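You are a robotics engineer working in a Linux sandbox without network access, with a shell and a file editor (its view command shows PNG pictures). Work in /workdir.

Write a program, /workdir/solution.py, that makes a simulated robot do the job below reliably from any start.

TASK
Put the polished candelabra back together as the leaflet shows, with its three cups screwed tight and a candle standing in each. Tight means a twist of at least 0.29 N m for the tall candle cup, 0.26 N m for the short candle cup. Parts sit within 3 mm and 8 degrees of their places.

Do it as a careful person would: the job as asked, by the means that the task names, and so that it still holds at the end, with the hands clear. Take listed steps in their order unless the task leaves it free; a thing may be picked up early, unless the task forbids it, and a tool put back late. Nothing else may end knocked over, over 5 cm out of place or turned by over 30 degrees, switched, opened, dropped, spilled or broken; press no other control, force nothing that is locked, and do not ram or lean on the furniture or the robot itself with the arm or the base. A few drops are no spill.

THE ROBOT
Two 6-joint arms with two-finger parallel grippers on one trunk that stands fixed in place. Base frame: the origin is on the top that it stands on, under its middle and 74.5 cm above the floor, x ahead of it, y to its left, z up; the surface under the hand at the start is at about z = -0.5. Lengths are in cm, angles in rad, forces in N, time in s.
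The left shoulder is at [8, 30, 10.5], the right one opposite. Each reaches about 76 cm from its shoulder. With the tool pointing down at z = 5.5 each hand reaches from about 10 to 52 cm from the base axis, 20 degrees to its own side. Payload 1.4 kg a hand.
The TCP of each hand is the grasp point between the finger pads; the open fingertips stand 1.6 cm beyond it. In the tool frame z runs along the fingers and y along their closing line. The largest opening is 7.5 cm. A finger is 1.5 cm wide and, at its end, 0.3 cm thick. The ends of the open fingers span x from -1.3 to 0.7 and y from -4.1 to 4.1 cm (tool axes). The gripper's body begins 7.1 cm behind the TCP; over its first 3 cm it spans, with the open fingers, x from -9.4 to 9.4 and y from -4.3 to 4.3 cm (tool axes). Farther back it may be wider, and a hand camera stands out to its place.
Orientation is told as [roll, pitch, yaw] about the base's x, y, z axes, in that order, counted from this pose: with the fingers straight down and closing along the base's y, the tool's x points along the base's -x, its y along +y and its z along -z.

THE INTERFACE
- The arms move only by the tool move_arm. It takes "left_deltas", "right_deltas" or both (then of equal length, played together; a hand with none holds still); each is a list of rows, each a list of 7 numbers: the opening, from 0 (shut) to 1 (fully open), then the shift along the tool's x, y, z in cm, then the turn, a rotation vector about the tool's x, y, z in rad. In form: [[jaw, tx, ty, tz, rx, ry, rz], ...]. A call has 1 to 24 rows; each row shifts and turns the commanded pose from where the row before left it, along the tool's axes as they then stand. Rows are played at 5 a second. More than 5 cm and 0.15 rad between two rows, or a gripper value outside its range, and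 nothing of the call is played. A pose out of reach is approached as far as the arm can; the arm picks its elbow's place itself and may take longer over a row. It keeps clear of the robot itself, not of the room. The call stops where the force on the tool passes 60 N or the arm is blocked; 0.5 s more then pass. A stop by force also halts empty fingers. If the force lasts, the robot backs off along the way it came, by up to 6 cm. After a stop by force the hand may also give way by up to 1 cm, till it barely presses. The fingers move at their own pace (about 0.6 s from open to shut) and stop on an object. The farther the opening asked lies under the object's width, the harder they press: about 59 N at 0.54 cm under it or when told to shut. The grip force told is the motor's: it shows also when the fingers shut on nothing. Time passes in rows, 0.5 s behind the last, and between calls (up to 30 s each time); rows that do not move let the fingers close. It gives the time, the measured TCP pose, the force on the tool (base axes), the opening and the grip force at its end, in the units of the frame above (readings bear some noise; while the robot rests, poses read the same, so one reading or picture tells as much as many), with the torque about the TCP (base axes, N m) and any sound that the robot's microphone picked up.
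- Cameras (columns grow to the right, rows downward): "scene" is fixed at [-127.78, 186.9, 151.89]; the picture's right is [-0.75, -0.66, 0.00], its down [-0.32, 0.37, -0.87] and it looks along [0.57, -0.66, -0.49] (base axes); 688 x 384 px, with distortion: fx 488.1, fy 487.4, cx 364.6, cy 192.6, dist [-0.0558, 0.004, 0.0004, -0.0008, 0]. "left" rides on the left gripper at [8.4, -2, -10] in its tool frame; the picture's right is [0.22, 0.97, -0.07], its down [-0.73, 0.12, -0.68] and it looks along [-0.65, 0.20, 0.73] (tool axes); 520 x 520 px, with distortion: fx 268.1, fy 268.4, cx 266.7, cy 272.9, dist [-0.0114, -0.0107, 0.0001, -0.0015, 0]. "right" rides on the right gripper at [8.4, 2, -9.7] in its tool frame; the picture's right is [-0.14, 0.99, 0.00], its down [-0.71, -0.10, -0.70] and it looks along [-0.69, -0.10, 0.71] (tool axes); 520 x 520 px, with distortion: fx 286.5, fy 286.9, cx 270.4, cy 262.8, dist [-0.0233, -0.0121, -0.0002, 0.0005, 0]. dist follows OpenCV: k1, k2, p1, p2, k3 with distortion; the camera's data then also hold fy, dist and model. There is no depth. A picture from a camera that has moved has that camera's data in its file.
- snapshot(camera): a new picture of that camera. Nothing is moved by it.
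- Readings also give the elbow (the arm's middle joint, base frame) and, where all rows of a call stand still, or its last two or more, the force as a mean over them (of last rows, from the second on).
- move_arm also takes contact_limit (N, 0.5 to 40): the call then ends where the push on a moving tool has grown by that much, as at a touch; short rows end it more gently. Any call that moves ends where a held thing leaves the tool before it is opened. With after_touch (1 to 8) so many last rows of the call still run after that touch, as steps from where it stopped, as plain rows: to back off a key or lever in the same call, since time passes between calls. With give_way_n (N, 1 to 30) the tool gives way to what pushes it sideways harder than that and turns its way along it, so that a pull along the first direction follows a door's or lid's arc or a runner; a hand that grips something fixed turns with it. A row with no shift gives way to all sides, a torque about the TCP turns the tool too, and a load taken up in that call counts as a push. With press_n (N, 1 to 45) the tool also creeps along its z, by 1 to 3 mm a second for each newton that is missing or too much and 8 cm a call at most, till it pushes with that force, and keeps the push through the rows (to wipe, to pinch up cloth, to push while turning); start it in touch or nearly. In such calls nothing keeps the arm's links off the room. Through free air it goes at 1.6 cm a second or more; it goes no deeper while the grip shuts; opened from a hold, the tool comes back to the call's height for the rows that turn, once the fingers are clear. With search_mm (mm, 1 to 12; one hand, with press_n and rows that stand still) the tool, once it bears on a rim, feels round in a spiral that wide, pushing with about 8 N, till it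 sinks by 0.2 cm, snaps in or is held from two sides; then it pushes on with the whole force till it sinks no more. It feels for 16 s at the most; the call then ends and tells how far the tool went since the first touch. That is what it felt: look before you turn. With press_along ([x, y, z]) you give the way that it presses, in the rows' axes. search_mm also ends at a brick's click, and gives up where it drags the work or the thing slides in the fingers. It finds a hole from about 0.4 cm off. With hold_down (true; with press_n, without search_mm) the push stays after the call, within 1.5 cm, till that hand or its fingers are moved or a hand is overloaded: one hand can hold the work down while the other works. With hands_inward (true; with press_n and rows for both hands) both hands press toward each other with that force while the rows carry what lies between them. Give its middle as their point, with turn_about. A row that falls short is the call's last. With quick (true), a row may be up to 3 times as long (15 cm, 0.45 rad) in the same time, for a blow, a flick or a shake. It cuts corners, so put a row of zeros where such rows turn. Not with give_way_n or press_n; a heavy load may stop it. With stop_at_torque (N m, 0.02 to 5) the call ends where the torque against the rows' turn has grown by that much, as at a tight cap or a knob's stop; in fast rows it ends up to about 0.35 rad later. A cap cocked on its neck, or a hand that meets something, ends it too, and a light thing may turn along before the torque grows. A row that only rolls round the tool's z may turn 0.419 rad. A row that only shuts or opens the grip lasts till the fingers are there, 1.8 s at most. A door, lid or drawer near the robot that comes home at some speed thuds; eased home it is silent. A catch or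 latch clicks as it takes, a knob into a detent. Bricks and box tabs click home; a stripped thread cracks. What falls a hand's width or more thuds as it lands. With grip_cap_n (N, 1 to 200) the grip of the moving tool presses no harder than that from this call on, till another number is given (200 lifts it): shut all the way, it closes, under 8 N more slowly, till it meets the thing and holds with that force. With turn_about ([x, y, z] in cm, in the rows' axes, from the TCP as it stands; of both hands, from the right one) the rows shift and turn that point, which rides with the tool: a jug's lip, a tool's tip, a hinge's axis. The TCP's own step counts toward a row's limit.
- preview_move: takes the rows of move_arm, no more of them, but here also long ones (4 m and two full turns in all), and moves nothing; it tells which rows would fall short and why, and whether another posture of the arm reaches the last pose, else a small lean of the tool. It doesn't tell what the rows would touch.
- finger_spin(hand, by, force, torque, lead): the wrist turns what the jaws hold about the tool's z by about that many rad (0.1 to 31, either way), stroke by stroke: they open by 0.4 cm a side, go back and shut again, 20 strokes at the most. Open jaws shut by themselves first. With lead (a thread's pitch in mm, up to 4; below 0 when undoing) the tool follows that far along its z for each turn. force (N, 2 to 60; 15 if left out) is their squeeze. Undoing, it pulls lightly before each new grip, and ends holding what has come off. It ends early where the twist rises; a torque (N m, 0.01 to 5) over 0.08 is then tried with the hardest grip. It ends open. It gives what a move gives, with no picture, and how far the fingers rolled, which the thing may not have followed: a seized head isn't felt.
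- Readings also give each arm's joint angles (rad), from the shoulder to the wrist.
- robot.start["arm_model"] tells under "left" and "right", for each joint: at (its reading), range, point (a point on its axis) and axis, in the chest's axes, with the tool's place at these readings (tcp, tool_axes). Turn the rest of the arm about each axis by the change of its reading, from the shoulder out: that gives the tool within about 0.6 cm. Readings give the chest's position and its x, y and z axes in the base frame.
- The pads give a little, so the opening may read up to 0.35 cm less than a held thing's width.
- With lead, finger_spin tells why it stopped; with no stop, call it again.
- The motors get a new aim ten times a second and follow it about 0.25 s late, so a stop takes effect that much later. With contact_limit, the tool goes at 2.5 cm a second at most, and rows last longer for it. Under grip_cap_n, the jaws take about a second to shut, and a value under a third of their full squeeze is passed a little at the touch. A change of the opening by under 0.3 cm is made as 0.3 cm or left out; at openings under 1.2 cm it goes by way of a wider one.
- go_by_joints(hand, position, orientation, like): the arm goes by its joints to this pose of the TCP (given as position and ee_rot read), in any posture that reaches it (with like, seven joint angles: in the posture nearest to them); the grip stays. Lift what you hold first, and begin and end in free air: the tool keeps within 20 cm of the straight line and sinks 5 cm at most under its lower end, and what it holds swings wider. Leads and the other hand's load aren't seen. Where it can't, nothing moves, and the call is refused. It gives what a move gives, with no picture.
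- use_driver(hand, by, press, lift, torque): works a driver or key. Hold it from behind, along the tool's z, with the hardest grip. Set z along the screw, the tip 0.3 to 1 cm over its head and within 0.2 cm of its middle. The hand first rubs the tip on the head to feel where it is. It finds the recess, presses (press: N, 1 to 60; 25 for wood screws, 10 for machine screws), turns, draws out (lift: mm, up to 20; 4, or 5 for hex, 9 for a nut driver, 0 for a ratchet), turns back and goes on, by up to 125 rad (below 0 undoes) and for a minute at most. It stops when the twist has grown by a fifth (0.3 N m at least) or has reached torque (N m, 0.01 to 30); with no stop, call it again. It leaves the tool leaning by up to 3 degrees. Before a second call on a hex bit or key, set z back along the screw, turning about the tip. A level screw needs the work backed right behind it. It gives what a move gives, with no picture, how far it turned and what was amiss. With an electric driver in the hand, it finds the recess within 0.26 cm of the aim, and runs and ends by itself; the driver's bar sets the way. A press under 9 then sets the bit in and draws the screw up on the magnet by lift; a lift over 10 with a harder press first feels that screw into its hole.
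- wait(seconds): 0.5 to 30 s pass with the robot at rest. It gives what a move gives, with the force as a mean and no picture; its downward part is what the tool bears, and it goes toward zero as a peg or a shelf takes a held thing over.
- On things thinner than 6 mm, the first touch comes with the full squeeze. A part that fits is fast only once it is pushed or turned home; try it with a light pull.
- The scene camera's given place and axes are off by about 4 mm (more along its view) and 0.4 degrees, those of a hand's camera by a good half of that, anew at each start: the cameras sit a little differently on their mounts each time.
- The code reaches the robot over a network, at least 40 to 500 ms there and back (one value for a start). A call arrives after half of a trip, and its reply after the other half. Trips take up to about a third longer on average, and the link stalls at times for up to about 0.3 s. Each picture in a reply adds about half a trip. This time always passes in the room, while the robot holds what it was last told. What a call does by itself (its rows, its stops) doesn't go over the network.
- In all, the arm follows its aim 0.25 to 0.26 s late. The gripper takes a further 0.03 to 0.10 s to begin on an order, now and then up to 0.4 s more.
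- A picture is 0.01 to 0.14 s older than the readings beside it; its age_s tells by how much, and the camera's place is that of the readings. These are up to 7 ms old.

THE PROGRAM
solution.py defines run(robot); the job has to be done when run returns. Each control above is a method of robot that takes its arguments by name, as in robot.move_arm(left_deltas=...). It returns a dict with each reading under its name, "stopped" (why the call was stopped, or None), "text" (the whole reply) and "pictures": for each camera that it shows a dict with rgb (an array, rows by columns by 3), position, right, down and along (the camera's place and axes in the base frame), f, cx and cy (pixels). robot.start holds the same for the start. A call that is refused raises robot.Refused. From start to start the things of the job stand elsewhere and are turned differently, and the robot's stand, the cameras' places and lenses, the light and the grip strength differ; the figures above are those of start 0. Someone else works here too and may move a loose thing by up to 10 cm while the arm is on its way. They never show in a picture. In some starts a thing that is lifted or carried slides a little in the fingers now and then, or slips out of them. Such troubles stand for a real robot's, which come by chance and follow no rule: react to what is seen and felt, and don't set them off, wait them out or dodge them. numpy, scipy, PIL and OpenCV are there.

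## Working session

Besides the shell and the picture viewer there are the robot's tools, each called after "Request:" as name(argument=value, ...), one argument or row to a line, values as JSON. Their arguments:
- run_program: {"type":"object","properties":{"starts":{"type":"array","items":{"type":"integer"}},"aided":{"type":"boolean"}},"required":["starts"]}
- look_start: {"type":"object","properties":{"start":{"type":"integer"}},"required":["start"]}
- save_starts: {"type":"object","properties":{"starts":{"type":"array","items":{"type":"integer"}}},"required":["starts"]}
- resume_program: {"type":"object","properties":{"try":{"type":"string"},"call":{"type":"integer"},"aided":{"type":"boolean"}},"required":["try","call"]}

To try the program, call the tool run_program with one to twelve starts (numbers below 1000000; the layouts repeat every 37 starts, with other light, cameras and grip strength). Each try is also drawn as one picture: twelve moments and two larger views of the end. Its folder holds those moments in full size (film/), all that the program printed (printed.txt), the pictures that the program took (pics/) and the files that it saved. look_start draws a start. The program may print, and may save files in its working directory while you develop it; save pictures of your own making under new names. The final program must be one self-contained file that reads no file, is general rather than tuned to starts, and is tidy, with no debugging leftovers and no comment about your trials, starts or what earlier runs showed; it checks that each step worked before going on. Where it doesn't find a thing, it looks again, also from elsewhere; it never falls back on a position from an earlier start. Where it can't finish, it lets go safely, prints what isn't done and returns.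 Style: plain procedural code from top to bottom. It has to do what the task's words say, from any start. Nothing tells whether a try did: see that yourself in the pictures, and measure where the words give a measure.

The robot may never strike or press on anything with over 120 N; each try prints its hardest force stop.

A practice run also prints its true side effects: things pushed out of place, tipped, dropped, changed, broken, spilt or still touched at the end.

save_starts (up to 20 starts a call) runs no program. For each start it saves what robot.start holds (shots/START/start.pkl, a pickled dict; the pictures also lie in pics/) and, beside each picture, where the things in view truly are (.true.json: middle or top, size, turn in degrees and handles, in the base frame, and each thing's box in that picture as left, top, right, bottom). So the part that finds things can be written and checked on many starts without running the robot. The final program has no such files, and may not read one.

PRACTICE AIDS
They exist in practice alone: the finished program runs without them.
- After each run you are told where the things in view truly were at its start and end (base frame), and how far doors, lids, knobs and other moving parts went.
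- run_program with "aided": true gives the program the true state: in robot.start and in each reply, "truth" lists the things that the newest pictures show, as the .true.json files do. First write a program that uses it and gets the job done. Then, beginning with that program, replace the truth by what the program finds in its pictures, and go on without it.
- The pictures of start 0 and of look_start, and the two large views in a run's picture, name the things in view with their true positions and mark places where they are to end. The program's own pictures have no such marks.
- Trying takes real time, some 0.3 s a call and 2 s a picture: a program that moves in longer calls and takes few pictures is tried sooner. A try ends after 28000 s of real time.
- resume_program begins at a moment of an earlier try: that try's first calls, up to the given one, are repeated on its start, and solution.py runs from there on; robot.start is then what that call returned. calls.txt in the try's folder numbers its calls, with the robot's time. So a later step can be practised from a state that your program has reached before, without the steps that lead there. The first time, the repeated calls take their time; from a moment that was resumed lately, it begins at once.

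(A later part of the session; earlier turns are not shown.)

```bash
cd /workdir/dev; cat src/f_find.py src/g_room.py
```

```text
# ---------------------------------------------------------------- finding things

def seen_values(view, image, points):
    """An image's values at points in the room; nan where the view does not show them."""
    pixels, depth = project(view, points)
    return np.where((depth > 2) & (sample(view['open'], pixels) > 0), sample(image, pixels), np.nan)


def mean_seen(views, images, points, doubt=0.01):
    total, count = np.zeros(points.shape[:-1]), np.zeros(points.shape[:-1])
    for view, image in zip(views, images):
        values = seen_values(view, image, points)
        total += np.nan_to_num(values)
        count += np.isfinite(values)
    return total / (count + doubt)


def find_board(views):
    """Finds the green board, and from it the colours in which each camera shows grey and wood."""
    for hand in SIDE:
        own = [view for view in views if view['hand'] == hand]
        grey = np.median([view['rgb'][view['open'] == 0].mean(0) + 4 for view in own], 0)
        WHITE[hand] = (grey / grey[1]).astype(np.float32)
    yellows = [tints(view)[0] for view in views]
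    x, y = np.mgrid[5:62:0.5, -60:60:0.5]
    top = np.stack([x, y, 0 * x + 0.3], -1)
    green = mean_seen(views, [(tints(view)[1] < -0.04).astype(np.uint8) for view in views], top) > 0.5
    labels, _ = ndimage.label(ndimage.binary_opening(green, iterations=2))
    mat = labels == np.bincount(labels.ravel())[1:].argmax() + 1
    centre, sides, angle = cv2.minAreaRect(np.c_[x[mat], y[mat]].astype(np.float32))
    yaw = wrap(np.radians(angle) + (np.pi / 2 if sides[0] > sides[1] else 0), np.pi) - np.pi / 2
    board = make_thing('board', [*centre, 0.3], about(2, yaw), max(sides) / 64.2)
    local = to_local(board, top)
    table = ((np.abs(local[..., 0]) > 35) | (local[..., 1] < -18)) & (np.abs(local[..., 0]) < 43) & (local[..., 1] < 14) & (x > 11)
    for hand in SIDE:
        WOOD_YELLOW[hand] = np.nanpercentile([seen_values(view, yellow, top[table])
                                              for view, yellow in zip(views, yellows) if view['hand'] == hand], 65)
    for view in views:
        mark_colours(view)
    return fit(board, views, [], leeway(2, 2, 0.05, 0.1, 0.05), (10, 6, 3))


def level_frame(board, views):
    """Turns the calibrated frame about the board's middle till the board lies level in it."""
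    R = swing(board['R'][:, 2], UP)
    for hand, error in ERROR.items():
        error[18:21] = R @ (shoulder(hand) + error[18:21] - board['p']) + board['p'] - shoulder(hand)
        error[21:] = turn_vector(R @ turn(error[21:]))
    for view in views:
        place_view(view, view['play'])
    board['R'] = R @ board['R']


# How far the axis of each kind leans when it rests on a level surface.
RESTS = {'stem': (0, 96, 180), 'tall cup': (0, 66, 110, 180), 'short cup': (0, 82, 180), 'pan': (0, 180), 'arm': (0, 180),
         'candle': (0, 90), 'foot': (0,)}
CELL = 0.4


def resting_turns(kind):
    if kind == 'arm':
        return [about(2, yaw) @ about(0, np.radians(lean)) for lean in RESTS[kind] for yaw in np.radians(np.arange(0, 180, 4))]
    counts = {lean: 4 * (kind == 'foot') or (1 if lean % 180 == 0 else 16) for lean in RESTS[kind]}
    whole = np.pi / 2 if kind == 'foot' else 2 * np.pi
    return [about(2, whole * k / count) @ about(1, np.radians(lean)) for lean, count in counts.items() for k in range(count)]


def resting(kind, R, spot, size):
    """A thing that rests with its middle over a spot."""
    shape = SHAPES[kind]
    return make_thing(kind, spot - size * np.r_[(R @ shape['middle'])[:2], (shape['points'] @ R[2]).min()], R, size)


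@cache
def body_and_halo(kind):
    """Points inside a shape, and points just around it."""
    shape = SHAPES[kind]
    points = shape['middle'] + (shape['half'] + 1) * np.random.default_rng(0).uniform(-1, 1, (6000, 3))
    distance = distance_to([make_thing(kind, [0, 0, 0], np.eye(3))], points)
    if kind == 'foot':
        distance[(np.abs(points[:, 2] - 2.2) > 0.9) & (distance < 0)] = 0.5
    return points[distance < -0.1][:80], points[(distance > 0.3) & (distance < 0.9)][:120]


def nearest_views(views, point, count=5):
    showing = [view for view in views if np.isfinite(seen_values(view, view['open'], point[None]))[0]]
    return sorted(showing, key=lambda view: norm(view['p'] - point))[:count]


def cell_place(cells):
    return [-6, THINGS['board']['p'][1] - 58, THINGS['board']['p'][2] - 3 * CELL] + CELL * cells


def colour_votes(views, colour):
    """For cells over the table and around the candelabra: the share of the views that show a colour there."""
    votes = np.zeros((185, 290, 52), np.float32)
    floor = cell_place(np.moveaxis(np.mgrid[:185, :290, :1], 0, -1))[:, :, 0]
    local = to_local(THINGS['board'], floor)
    table = (floor[..., 0] > 5) & (local[..., 0] > -47) & (local[..., 0] < 43) & (local[..., 1] < 18.5)
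    over_foot = norm((floor - THINGS['foot']['p'])[..., :2]) < 13
    for level in range(votes.shape[2]):
        where = table if level < 19 else over_foot
        votes[where, level] = mean_seen(views, [view[colour] for view in views], floor[where] + level * CELL * UP, 0.5) / 255
    return votes


def guesses(kind, votes):
    """Resting poses, best first, at which a kind of thing would fill the cells that show its colour."""
    board = THINGS['board']
    thick = ndimage.binary_dilation(ndimage.uniform_filter(votes[..., :19], 2).max(2) > 0.3, iterations=2)
    cells = np.argwhere(thick[28:-28, 28:-28]) + 28
    beyond = (np.abs(to_local(board, cell_place(np.c_[cells, 0 * cells[:, 0]]))[:, :2]) - BOARD_HALF).max(1)
    cells = np.vstack([np.c_[cells, np.full(len(cells), level)][where] for level, where in ((1, beyond > -0.5), (3, beyond < 2))])
    if len(cells) == 0:
        return
    things = [resting(kind, R, np.zeros(3), board['size']) for R in resting_turns(kind)]
    strides = np.array(votes.strides) // votes.itemsize
    fill = np.array([[votes.take((cells @ strides)[:, None] + np.rint(to_world(thing, points) / CELL).astype(int) @ strides).mean(1)
                      for points in body_and_halo(kind)] for thing in things])
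    rating = fill[:, 0] - fill[:, 1]
    while rating.max() > 0.1:
        near = norm(cells[:, :2] - cells[rating.max(0).argmax(), :2]) * CELL < 2.2
        best = np.argsort(-rating[:, near].max(1))[:3]
        for k in {0, *best, np.argmin([thing['R'][:2, 2] @ things[best[0]]['R'][:2, 2] for thing in things])}:
            yield dict(things[k], p=things[k]['p'] + cell_place(cells[near][rating[k, near].argmax()]))
        rating[:, near] = 0


def strays(kind, votes, views, others, places):
    """Judged poses, turned any way, at the places that show most of a thing's colour."""
    shape, size = SHAPES[kind], THINGS['board']['size']
    fill = ndimage.uniform_filter(votes ** 2, 5)
    turns = [about(2, 2 * np.pi * k / count) @ about(1, lean)
             for lean, count in zip(np.linspace(0, np.pi, 5), (1, 7, 12, 7, 1)) for k in range(count)]
    for _ in range(places):
        cell = np.array(np.unravel_index(fill.argmax(), fill.shape))
        fill[tuple(slice(max(k - 7, 0), k + 8) for k in cell)] = 0
        tries = [(0, make_thing(kind, cell_place(cell) - size * R @ shape['middle'], R, size)) for R in turns]
        for count in len(turns), 6, 2:
            tries = sorted((judged(guess, views, others, leeway(1.5, 1.5, 0.5, 0.5)) for _, guess in tries[:count]), key=worth)
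        yield tries[0]


def judged(guess, views, others, spread=None):
    """A guess fitted to the views, with a rating that counts against unlikely ways to rest."""
    nearest = nearest_views(views, middle_of(guess))
    if spread is None:
        spread = leeway(1, 0.3, 0.4 if abs(guess['R'][2, 2]) < 0.9 else 0.015, 0.4)
    thing = fit(guess, nearest, others, spread, (7, 4, 2))
    points = to_world(thing, SHAPES[thing['kind']]['points'][::5])
    sunk, afloat = -distance_to([THINGS['room']], points).min(), distance_to([THINGS['room']] + others, points).min()
    lean = np.degrees(angle_between(thing['R'][:, 2], UP))
    askew = min(abs(lean - rest) - (7 if rest % 180 else 3) for rest in RESTS[thing['kind']])
    odd = 0.15 * (lean > 127) + 0.1 * ramp(askew, 0, 8) + 0.5 * max(sunk - 0.4, afloat - 0.5, 0)
    return likeness(thing, nearest, others) - odd, thing


def either_way_round(candidate, views, others):
    """A judged thing, or if it lies and fits better so, the same turned end for end."""
    thing = candidate[1]
    if abs(thing['R'][2, 2]) > 0.9:
        return candidate
    R = about(2, np.pi) @ thing['R']
    p = middle_of(thing) - thing['size'] * R @ SHAPES[thing['kind']]['middle']
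    tries = [dict(thing, p=p + shift * R[:, 2], R=R) for shift in (-1, 0, 1)] + [thing]
    return min([judged(guess, views, others) for guess in tries], key=worth)


def overlap(a, b):
    return distance_to([a], to_world(b, body_and_halo(b['kind'])[0])).min() < -0.15


def worth(candidate):
    """Sorts judged things, best first. The thin arm never rates as high as the others."""
    return -candidate[0] - 0.2 * (candidate[1]['kind'] == 'arm')


def find_things(views, kinds, known, likely=()):
    """Finds things of the listed kinds: at their likely places, else resting on the table, else lying anyhow."""
    found, missing = [], list(kinds)
    candidates = [judged(guess, views, known) for guess in likely if guess['kind'] in kinds]
    for search, least in ('likely', 0.66), ('resting', 0.73), ('anyhow', 0.45):
        votes = {}
        for view in views if missing else ():
            mark_open(view, view['hands'] + known + found)
        for kind in sorted(set(missing)) if search != 'likely' else ():
            colour = 'red' if kind == 'candle' else 'brass'
            if colour not in votes:
                votes[colour] = colour_votes(views, colour)
            if search == 'resting':
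                if DEV.get('no resting') and kind != 'arm': continue  #dev
                candidates += [judged(guess, views, known + found) for guess in islice(guesses(kind, votes[colour]), 5 * len(missing) + 15)]
            elif kind in PROFILES:
                candidates += strays(kind, votes[colour], views, known + found, min(len(missing) + 3, 7))
        for rating, thing in sorted(candidates, key=worth):
            if rating > 0.45 and -worth((rating, thing)) > least and thing['kind'] in missing and not any(
                    overlap(thing, other) or overlap(other, thing) for other in found):
                rating, thing = either_way_round((rating, thing), views, known + found)
                DEV.setdefault('how', []).append('%s %s %.2f' % (thing['kind'], search, rating))  #dev
                found.append(thing)
                missing.remove(thing['kind'])
    for view in views:
        mark_open(view, view['hands'])
    return found


# ---------------------------------------------------------------- keeping clear

THINGS = {}
HELD = {hand: None for hand in SIDE}
ARM = {hand: {} for hand in SIDE}
PARK = [-0.15, -0.4, 1.2, 1.0, 0, 0]
SHUNNED = []

# The robot keeps its hands, as they are read, out of these.
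STAND = [make_thing('mast', [0, 0, 0], np.eye(3))] + [make_thing('plinth', shoulder(hand) * [1, 1, 0], np.eye(3)) for hand in SIDE]

# Balls (x, y, z, radius) that fill a finger, from its pad outward, and the rest of the hand, in the tool's axes.
FINGER_BALLS = np.array([
    [0.4, 0.15, 1.3, 0.3], [-0.3, 0.15, 1.3, 0.3], [0.4, 0.2, 0.6, 0.3], [-0.3, 0.2, 0.6, 0.3], [-1.0, 0.2, 0.6, 0.3],
    [0.35, 0.3, -0.2, 0.35], [-0.7, 0.3, -0.2, 0.35], [-1.7, 0.3, -0.2, 0.35], [0.3, 0.4, -1.2, 0.45],
    [-1.2, 0.4, -1.2, 0.45], [-2.6, 0.4, -1.2, 0.45], [0.1, 0.65, -2.4, 0.65], [-1.8, 0.6, -2.4, 0.6],
    [-3.7, 0.5, -2.4, 0.5], [-0.2, 0.95, -3.7, 0.95], [-2.6, 0.8, -3.7, 0.8], [-4.9, 0.6, -3.8, 0.6],
    [-0.4, 1.2, -5.4, 1.2], [-3.0, 1.2, -5.4, 1.2], [-6.2, 0.8, -5.0, 0.9], [-8.5, 0.8, -5.5, 1.0]])
HAND_BALLS = np.array([[x, y, -8.4, 2.2] for x in (-7.4, -4.3, -1.2) for y in (-2.7, 0, 2.7)]
                      + [[-4.4, 0, -12.5, 3.6], [-4.4, 0, -16.6, 3.8], [2.5, 0, -11.5, 2.0], [5.5, 0, -11.5, 2.0]])


def hand_balls(hand, width, held=None):
    finger = FINGER_BALLS + [0, width / 2, 0, 0]
    balls = [finger, finger * [1, -1, 1, 1], HAND_BALLS, [[*(MOUNT[hand][0] - 1.3 * MOUNT[hand][1][:, 2]), 2.1]]]
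    if held:
        points = SHAPES[held['kind']]['points']
        balls.append(np.c_[to_world(held, points[np.linspace(0, len(points) - 1, 60).astype(int)]), np.zeros(60)])
    return np.vstack(balls)


def link_balls(hand, q):
    """Middles and radii of balls that fill an arm from the shoulder to the wrist."""
    _, R, joints = forward(hand, q)
    j = np.moveaxis(joints + ERROR[hand][18:21], -2, 0)
    motor = -(R @ about(2, -q[..., 5]))[..., 0]
    middles = [j[k] + (j[k + 1] - j[k]) * t for k in (0, 1) for t in (0, 0.2, 0.4, 0.6, 0.8)]
    middles += [j[2], j[3] + 3.5 * motor, j[3] + 6.5 * motor]
    return np.stack(middles, -2), np.array([4.8, 4.1, 3.8, 3.8, 4.6, 6.5, 5.5, 4.6, 4.1, 3.9, 4.4, 3.3, 3.3])


def arm_balls(hand, p, R):
    balls = hand_balls(hand, ARM[hand]['width'], HELD[hand])
    return np.vstack([np.c_[p + balls[:, :3] @ R.T, balls[:, 3]], np.c_[link_balls(hand, link_angles(hand, p, R))]])


def distance_to(things, points, radii=0.0):
    """How far balls are from the nearest of the things; negative inside."""
    flat, radii = points.reshape(-1, 3), np.broadcast_to(radii, points.shape[:-1]).ravel()
    distance = np.full(len(flat), 99.0)
    for thing in things:
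        shape = SHAPES[thing['kind']]
        local = to_local(thing, flat)
        outside = norm(np.maximum(np.abs(local - shape['middle']) - shape['half'], 0))
        near = np.nonzero(outside < radii + 4)[0]
        for some in np.array_split(near, len(near) // 4000 + 1):
            heights = shape['planes'].astype(np.float32) @ np.c_[local[some], np.ones(len(some))].T.astype(np.float32)
            outside[some] = np.min([piece.max(0) for piece in np.split(heights, shape['starts'][1:])], 0)
        distance = np.minimum(distance, outside * thing['size'])
    return (distance - radii).reshape(points.shape[:-1])


def clearance(hand, p, R, width, held=None, ignore=(), low=False):
    """How far an arm stays, at tool poses, from everything, and from the poses that the other arm has claimed.

    With low, the fingertips may come right down to a surface.
    """
    if not 0 < len(p) <= 150:
        return np.concatenate([[]] + [clearance(hand, p[k:k + 150], R[k:k + 150], width, held, ignore, low) for k in range(0, len(p), 150)])
    balls = hand_balls(hand, width, held)
    links, link_radii = link_balls(hand, link_angles(hand, p, R))
    middles = np.concatenate([p[:, None] + balls[:, :3] @ inverse(R), links[:, 3:]], 1)
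    radii = np.broadcast_to(np.r_[balls[:, 3], link_radii[3:]], middles.shape[:2])
    gaps = distance_to([THINGS['room']], middles, radii)
    if low:
        gaps = np.where(radii < 0.4, 10 * gaps + 1.1, gaps)
    things = [THINGS[name] for name in THINGS.keys() - {'room', *ignore}]
    things += [dict(THINGS[side + ' plate'], kind='plinth') for side in SIDE]
    gaps = np.minimum(gaps, distance_to(things, middles, radii))
    other = ARM[OTHER[hand]]
    others = np.vstack([arm_balls(OTHER[hand], *pose) for pose in [(other['p'], other['R'])] + other['claims']])
    near = cdist(middles.reshape(-1, 3), others[::-4, :3]).min(1).reshape(gaps.shape) < 22
    apart = (cdist(middles[near], others[:, :3]) - others[:, 3]).min(1, initial=99)
    gaps[near] = np.minimum(gaps[near], apart - radii[near] - 0.7)
    own = (norm(middles[:, 30:len(balls), None] - links[:, None, :9]) - link_radii[:9]).min(2) - balls[30:, 3]
    read_p, read_R, joints = forward(hand, motor_angles(hand, p, R))
    barred = distance_to(STAND, read_p[:, None] + balls[:, :3] @ inverse(read_R), balls[:, 3])
    # With its wrist over the shoulder an arm would swing round.
    outboard = norm((joints[:, 3] - shoulder(hand))[:, :2]) - 6
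    return np.c_[gaps, own, barred, outboard].min(1)


def joint_line(hand, start, goal, step=4.8, step_turn=0.145):
    """Joint angles along a line, so that the tool's steps fit into rows."""
    count = 1
    while True:
        q = np.linspace(start, goal, count + 1)
        p, R, _ = forward(hand, q)
        excess = max(norm(np.diff(p, axis=0)).max() / step, norm(turn_vector(R[1:] @ inverse(R[:-1]))).max() / step_turn)
        if excess <= 1:
            return q[1:]
        count = max(count + 1, int(count * excess))


def plan_way(hand, start, goal, width):
    """Motor angles by way of which an arm gets to a goal well clear of everything."""
    def gaps(q):
        return clearance(hand, *true_pose(hand, q), width, HELD[hand])

    ends = np.array([start, goal])
    end_gaps = gaps(ends)
    corners = np.array([start, goal, mirrored(hand, PARK)])
    p, R, _ = forward(hand, ends)
    for wanted, count in (2.5, 0), (2.5, 50), (1.5, 120), (0.8, 150):
        retreats = backward(hand, p + RANDOM.normal(size=(count // 5, 2, 3)) * 4 + 4 * (UP - R[..., 2]), R).reshape(-1, 6)
        nodes = RANDOM.dirichlet([0.5, 0.5, 0.4], count) @ corners
        nodes += RANDOM.normal(size=(count, 6)) * RANDOM.uniform(0, 0.4, (count, 1))
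        nodes[:, 1:4] -= RANDOM.uniform(0, 1, (count, 1)) * [0.3, 0.15, 0.1]
        nodes = np.clip(np.vstack([corners[2:], retreats, nodes]), JOINT_LOW + [0.1, 0.1, 0.6, 0.1, 0.15, 0.05], JOINT_HIGH - 0.1)
        nodes = np.vstack([ends, nodes[(gaps(nodes) > wanted + 1) & (count > 0)]])
        cost = cdist(nodes, nodes, 'minkowski', w=[3, 3, 3, 1, 1, 1]) + 0.3
        checked = set()
        for _ in range(count + 1):
            before = dijkstra(cost, indices=1, return_predecessors=True)[1]
            way = [0]
            while way[-1] not in (1, -9999):
                way.append(before[way[-1]])
            if way[-1] != 1:
                break
            for i, j in zip(way, way[1:]):
                if (i, j) not in checked:
                    q = joint_line(hand, nodes[i], nodes[j], 1.5, 0.1)
                    needed = np.minimum(wanted, (end_gaps - 0.2 + 6 * cdist(q, ends)).min(1))
                    if (gaps(q) < needed).any():
                        cost[i, j] = cost[j, i] = np.inf
                        break
                    checked.add((i, j))
            else:
                return nodes[way[1:]]
    raise NoWay('there is no free way for the %s arm' % hand)
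```

```bash
cd /workdir/dev; cat src/h_move.py src/i_grip.py
```

```text
# ---------------------------------------------------------------- moving

FULL_OPENING = 7.5


def note_readings(reply):
    for hand, arm in ARM.items():
        arm['q'] = backward(hand, *read_pose(reply, hand))
        arm['p'], arm['R'] = true_pose(hand, arm['q'])
        arm['width'], arm['joints'] = reply[hand + '_gripper_width'], reply[hand + '_joint angles']


def rows_through(hand, angles, opening):
    """The rows that lead an arm from its commanded pose through motor angles."""
    poses = [ARM[hand]['aim'], *zip(*forward(hand, angles)[:2])]
    return {hand + '_deltas': [[float(opening / FULL_OPENING), *((p - last_p) @ last_R).tolist(), *turn_vector(last_R.T @ R).tolist()]
                               for (last_p, last_R), (p, R) in zip(poses, poses[1:])]}


def play(robot, hand, angles, **options):
    """Commands an arm through motor angles, one for each row. Gives the last reply."""
    arm = ARM[hand]
    angles = np.vstack([joint_line(hand, a, b) for a, b in zip([aimed_angles(hand), *angles], angles)])
    for batch in np.array_split(angles, (len(angles) + 23) // 24):
        reply = robot.move_arm(**rows_through(hand, batch, arm['opening']), **options)
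        note_readings(reply)
        arm['aim'] = forward(hand, batch[-1])[:2]
        if reply['stopped'] or 'out of reach' in reply['text']:
            arm['aim'] = read_pose(reply, hand)
            break
    return reply


def sure(reply):
    if reply['stopped']:
        raise Trouble('a move was stopped: %s' % reply['stopped'])


def aimed_angles(hand):
    return backward(hand, *ARM[hand]['aim'])


def sweep(robot, hand, goal):
    """Moves the joints straight to motor angles, and eases in so that the arm does not swing."""
    start = aimed_angles(hand)
    q = np.vstack([start, joint_line(hand, start, goal)])
    sure(play(robot, hand, np.vstack([q[1:-1], q[-1] + np.outer([0.45, 0.12, 0, 0], q[-2] - q[-1])])))


def regain_aim(robot, hand):
    """Rows that fall short shift the commanded pose. If that shows, commands the pose at which the free arm stands."""
    arm = ARM[hand]
    if np.abs(arm['q'] - aimed_angles(hand)).max() > 0.025:
        log('REGAIN', hand, np.degrees(arm['q'] - aimed_angles(hand)))  #dev
        p, R = arm['aim'] = forward(hand, arm['q'])[:2]
        with suppress(robot.Refused):
            note_readings(robot.go_by_joints(hand=hand, position=p.tolist(), like=arm['joints'],
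                                             orientation=Rotation.from_matrix(R @ DOWN).as_euler('xyz').tolist()))


def travel(robot, hand, goal, opening=None):
    """Takes an arm through free air to motor angles. Fingers that hold something stay shut."""
    arm = ARM[hand]
    if HELD[hand] or opening is None:
        opening = arm['opening']
    regain_aim(robot, hand)
    way = plan_way(hand, arm['q'], goal, max(arm['width'], opening))
    arm.update(opening=opening, sag=np.zeros(6))
    for q in way:
        sweep(robot, hand, q)
        regain_aim(robot, hand)
        if np.abs(arm['q'] - q).max() > 0.08:
            raise Trouble('the %s arm did not get where it was sent' % hand)


def follow(robot, hand, p, R, **options):
    """Leads the tool through true poses, one for each row."""
    return play(robot, hand, motor_angles(hand, np.array(p), np.array(R)) + ARM[hand]['sag'], **options)


def glide(robot, hand, p, R, step=1.0, **options):
    """Moves the tool straight to a true pose."""
    arm = ARM[hand]
    rotation = turn_vector(R @ arm['R'].T)
    share = np.linspace(0, 1, int(max(norm(p - arm['p']) / step, norm(rotation) / 0.08)) + 2)[1:, None]
    return follow(robot, hand, arm['p'] + share * (p - arm['p']), turn(share * rotation) @ arm['R'], **options)


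def trim(hand, p, R, gain):
    """Learns by how much the soft joints fall short of a pose that they were sent to."""
    arm = ARM[hand]
    arm['sag'] = np.clip(arm['sag'] + gain * (motor_angles(hand, p, R) - arm['q']), -0.05, 0.05)


def reach(robot, hand, p, R, tolerance):
    """Glides to a pose in free air, and goes on till the readings are there."""
    allowed = 1.4
    for gain in 0.8, 0.6, 0.5, 0.5, 0:
        sure(glide(robot, hand, p, R))
        miss = ARM[hand]['p'] - p
        if norm(miss * [1, 1, 0.5]) < tolerance:
            break
        if norm(miss) > allowed:
            SHUNNED.append((hand, p, R))
            ARM[hand]['sag'] = np.zeros(6)
            raise Trouble('the %s arm is held back' % hand)
        allowed = max(0.65, 0.7 * norm(miss))
        trim(hand, p, R, gain)


def set_jaws(robot, hand, opening, **options):
    ARM[hand]['opening'] = opening
    return play(robot, hand, [aimed_angles(hand)], **options)


def park(robot, hand):
    if norm(ARM[hand]['q'] - mirrored(hand, PARK)) > 0.1:
        travel(robot, hand, mirrored(hand, PARK))


def park_both(robot):
    """Either arm may be in the other's way."""
    with suppress(NoWay):
        park(robot, 'left')
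    park(robot, 'right')
    park(robot, 'left')


# ---------------------------------------------------------------- looking

def both_hands():
    return [thing for arm in ARM.values() for thing in hand_things(arm['p'], arm['R'], arm['width'])]


def take_view(robot, hand):
    view = make_view(hand, robot.snapshot(camera=hand)['pictures'][hand], ARM[hand]['width'])
    view['hands'] = both_hands()
    mark_open(view, hand_things(*view['tool'], view['width']))
    if WOOD_YELLOW:
        mark_colours(view)
    return view


def both_views(robot, hand='left'):
    return [take_view(robot, hand), take_view(robot, OTHER[hand])]


def viewpoints(hand, target, liking, ignore):
    """A few good motor angles at which a hand's camera sees a point. Liking rates the camera's offsets from it."""
    arm, other, count = ARM[hand], ARM[OTHER[hand]], 16000
    outward = unit(RANDOM.normal(size=(count, 3)))
    outward[:, 2] = np.abs(outward[:, 2]) - 0.1
    outward = unit(outward)
    offsets = outward * RANDOM.uniform(11, 30, (count, 1))
    spots = unit(np.c_[RANDOM.uniform(-0.45, 0.45, count), RANDOM.uniform(-0.55, -0.25, count), np.ones(count)])
    sight = spots @ MOUNT[hand][1].T
    R = turn(outward * RANDOM.uniform(-np.pi, np.pi, (count, 1))) @ turn(
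        unit(np.cross(outward, sight)) * angle_between(sight, -outward)[:, None])
    p = target + offsets - R @ MOUNT[hand][0]
    q = backward(hand, p, R)
    rating = np.where(joint_margin(hand, p, R) > 0.06, liking(offsets) - 0.25 * norm(q - arm['q']), -np.inf)
    best = np.argsort(-rating)[:np.isfinite(rating).sum()]
    screens = hand_things(other['p'], other['R'], other['width']) + [t for name, t in THINGS.items() if name not in ignore]
    best = best[cast(target, outward[best], screens)[0] > norm(offsets[best])][:900]
    best = best[clearance(hand, p[best], R[best], FULL_OPENING) > 2.0][:200]
    goals = motor_angles(hand, p[best], R[best])
    straight = np.ones(len(best), bool)
    for share in np.linspace(0.96, 0.3, 12):
        straight[straight] = clearance(hand, *true_pose(hand, arm['q'] + share * (goals[straight] - arm['q'])), FULL_OPENING) > 1.9
    return [*goals[np.argsort(-rating[best] - 1.5 * straight)[:1]], *goals[straight][:2], *goals[:60:20]]


def look_at(robot, hand, target, liking, ignore):
    """Brings a hand's camera to a good place to see a point, if there is one."""
    for goal in viewpoints(hand, target, liking, ignore):
        with suppress(NoWay):
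            return travel(robot, hand, goal, FULL_OPENING)


# ---------------------------------------------------------------- choosing grips

STEM_TOP, CUP_DEPTH, THREAD = COLLAR_TOP + 5.72, 2.1, 0.43

# The leaflet's steps: the kind of part, what carries it, its seat there, and how far it goes down onto or into that.
STEPS = {
    'stem': ('stem', 'foot', (0, 0, COLLAR_TOP), ROD_TOP - COLLAR_TOP),
    'arm': ('arm', 'foot', (0, 0, STEM_TOP), ROD_TOP - STEM_TOP),
    'tall cup': ('tall cup', 'foot', (0, 0, STEM_TOP + HUB_TOP), ROD_TOP - STEM_TOP - HUB_TOP),
    'left pan': ('pan', 'arm', (-STUD_X, 0, HUB_TOP), STUD_TOP - HUB_TOP),
    'right pan': ('pan', 'arm', (STUD_X, 0, HUB_TOP), STUD_TOP - HUB_TOP),
    'left cup': ('short cup', 'arm', (-STUD_X, 0, HUB_TOP + PAN_FLOOR), STUD_TOP - HUB_TOP - PAN_FLOOR),
    'right cup': ('short cup', 'arm', (STUD_X, 0, HUB_TOP + PAN_FLOOR), STUD_TOP - HUB_TOP - PAN_FLOOR),
    'left candle': ('candle', 'left cup', (0, 0, 3.8 - CUP_DEPTH), CUP_DEPTH),
    'middle candle': ('candle', 'tall cup', (0, 0, 5.2 - CUP_DEPTH), CUP_DEPTH),
    'right candle': ('candle', 'right cup', (0, 0, 3.8 - CUP_DEPTH), CUP_DEPTH),
}
HELD_DOWN_BY = {'stem': 'arm', 'arm': 'tall cup', 'left pan': 'left cup', 'right pan': 'right cup'}
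MOUNTED, TIGHTENED = set(), set()

# A grip: the height on the part's axis where it is held, the x and z of the pads that come there, the width there,
# the tilt about the closing line (0 is along the axis; more brings the camera down) and the closing line's own slope.
TILTS = np.arange(-3.1, 3.15, 0.1)
WAISTS = {'stem': [(2.2, -0.1, 0.4, 3.5)], 'arm': [(0.95, 0.15, 1.0, 2.7)], 'arm end': [(0.75, 0.15, 1.0, 2.7)],
          'tall cup': [(4.5, -0.25, 0.6, 2.9), (2.65, -0.1, 0.4, 4.7)], 'short cup': [(2.9, -0.25, 0.6, 2.9), (2.9, 0, 0.8, 2.9)],
          'pan': [(0.95, 0.15, 1.0, 5.0)], 'candle': [(6.5, -0.2, 0.2, 2.0), (6.0, 0, 0.9, 2.0)]}
LENGTHS = {'stem': 5.72, 'tall cup': 5.2, 'short cup': 3.8}
GRIPS = {kind: np.array([[*waist, tilt, 0] for waist in waists for tilt in TILTS]
                        + [[LENGTHS[kind] / 2, 0, 0.8, LENGTHS[kind], 0, s * np.pi / 2] for s in (1, -1) if kind in LENGTHS])
         for kind, waists in WAISTS.items()}
AROUND = np.radians(np.arange(0, 360, 10))
HOVER, SPARE, LEAST_SPARE = 5.0, 1.6, 0.7


def seat(name):
    """The part of a step as it is to sit."""
    kind, carrier, place, _ = STEPS[name]
    return dict(THINGS[carrier], kind=kind, p=to_world(THINGS[carrier], place))


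def entry_depth(name):
    return STEPS[name][3] * THINGS['foot']['size']


def grip_poses(thing, around, grips):
    """Tool poses that hold a thing with grips, turned around its axis."""
    height, x, z, _, tilt, slope = np.moveaxis(np.asarray(grips, float), -1, 0)
    R = thing['R'] @ about(2, around) @ about(0, slope) @ about(1, -tilt) @ DOWN
    return to_world(thing, height[..., None] * UP) - R[..., 0] * x[..., None] - R[..., 2] * z[..., None], R


def way_out(R):
    """The steepest direction in which open fingers slide past what lies between them."""
    return unit(UP - R[..., 1] * R[..., 2:, 1])


def rate_poses(hand, p, R, widths, lift, bodies=(), ignore=()):
    """How well an arm can come down to tool poses and close on the bodies there; -inf where it cannot."""
    margin = np.minimum(joint_margin(hand, p, R), joint_margin(hand, p + lift * way_out(R), R))
    slope = np.abs(R[:, 2, 1])
    rating = np.full(len(p), -np.inf)
    for width in np.unique(widths):
        good = np.nonzero((margin > 0.03) & (slope < 0.7) & (widths == width))[0]
        balls = hand_balls(hand, width + 0.5)
        good = good[distance_to(bodies, p[good, None] + balls[:, :3] @ inverse(R[good]), balls[:, 3]).min(1) > 0]
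        gap = np.full(len(good), 1.4)
        for height in np.linspace(0, lift, 3):
            if len(good):
                gap = np.minimum(gap, clearance(hand, p[good] + height * way_out(R[good]), R[good], width + LEAST_SPARE,
                                                ignore=ignore, low=True))
                good, gap = good[gap > 0.05], gap[gap > 0.05]
        rating[good] = 2 * np.log(gap / 1.4) + np.log(np.minimum(margin[good], 0.2) / 0.2)
    for shunned_hand, shunned_p, shunned_R in SHUNNED:
        rating -= 4 * (shunned_hand == hand) * (norm(p - shunned_p) < 3) * (norm(norm(R - shunned_R)) < 0.6)
    return rating - 3 * slope - 0.05 * norm(link_angles(hand, p, R)[:, 4:])


def turns_around(thing):
    return np.array([0, np.pi]) if thing['kind'] == 'arm' else AROUND + heading(thing['R'][2])


def rate_grips(hand, thing, lift, name):
    """Ratings of all grips (rows) and turns (columns) for a thing that stands in for the named one."""
    grips = GRIPS[thing['kind']]
    k, around = grid(np.arange(len(grips)), turns_around(thing))
    body = THINGS['arm'] if thing['kind'] == 'arm end' else thing
    rating = rate_poses(hand, *grip_poses(thing, around, grips[k]), grips[k, 3] * thing['size'], lift, [body], [name])
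    return (rating - 0.4 * (k >= len(TILTS))).reshape(len(grips), -1)


def stopovers(name, thing, count):
    """Ways to set a thing down on roomy spots of the board: upright, lying, or a pan on its edge, from where it tips upright."""
    places = to_world(THINGS['board'], np.c_[tuple(grid(np.arange(-26, 27, 2), np.arange(-10, 9, 2), [0]))])
    room = distance_to([THINGS[other] for other in THINGS.keys() - {'room', name}], places + UP)
    spots = []
    while len(spots) < count and room.max() > 2.5:
        spots.append(places[room.argmax()])
        room[norm(places - spots[-1]) < 10] = 0
    kind, yaws = thing['kind'], about(2, np.radians(np.arange(0, 360, 30)))
    turns = list(yaws[:6 if kind == 'arm' else 1])
    if kind != 'arm' and thing['R'][2, 2] < (-0.3 if kind == 'pan' else 0.9):
        turns += list(yaws @ about(1, np.radians(85 if kind == 'pan' else RESTS[kind][1])))
    return [resting(kind, R, spot, thing['size']) for R in turns for spot in spots]


def is_allowed(robot, hand, p, R, width):
    """Asks the robot whether it lets a hand come down to a pose."""
    over, there = motor_angles(hand, p + np.outer([HOVER, -0.2], way_out(R)), np.array([R, R]))
    angles = np.vstack([np.linspace(aimed_angles(hand), over, 9)[1:], there])
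    return 'fall short' not in robot.preview_move(**rows_through(hand, angles, min(width + SPARE, FULL_OPENING)))['text']


def plan_fetch(robot, name):
    """The hand, turn and grip for a step's part, and where to set it down first if no grip serves its seat as well."""
    def ratings(thing, lift=HOVER):
        return np.array([rate_grips(hand, thing, lift, name) for hand in SIDE])

    part = THINGS[name]
    grips, turns, here = GRIPS[part['kind']], turns_around(part), ratings(part)
    # With a tilt near 0.6 the hand's camera sees the gap between the part and its seat.
    awkward = np.abs(grips[:, 4] - 0.6)
    spots, onward = [None], [ratings(seat(name), entry_depth(name) + 2).max(2) - 0.8 * awkward - 8 * np.maximum(awkward - 0.5, 0)]
    for _ in range(300):
        if len(spots) == 1 and (here.max(2) + onward[0]).max() < here.max() - 1.5:
            for spot in stopovers(name, part, 4):
                between = ratings(spot).max(2)
                spots.append(spot)
                onward.append(between + max((between + onward[0]).max(), -12) - 1.3)
        total = here + np.max(onward, 0)[..., None]
        if total.max() == -np.inf:
            break
        side, k, j = np.unravel_index(total.argmax(), total.shape)
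        hand = list(SIDE)[side]
        if is_allowed(robot, hand, *grip_poses(part, turns[j], grips[k]), grips[k, 3]):
            stopover = spots[np.argmax(onward, 0)[side, k]]; DEV['rating'] = total.max(); log('plan', name, hand, grips[k], '%.1f' % total.max(), 'refused', _, stopover and (stopover['p'], stopover['R'][:, 2]))  #dev
            return hand, turns[j], grips[k], spots[np.argmax(onward, 0)[side, k]]
        here[side, max(k - 2, 0):k + 3, max(j - 1, 0):j + 2] -= 0.15
        here[side, k, j] = -np.inf
    raise Trouble('no hand can take the %s' % part['kind'])
```

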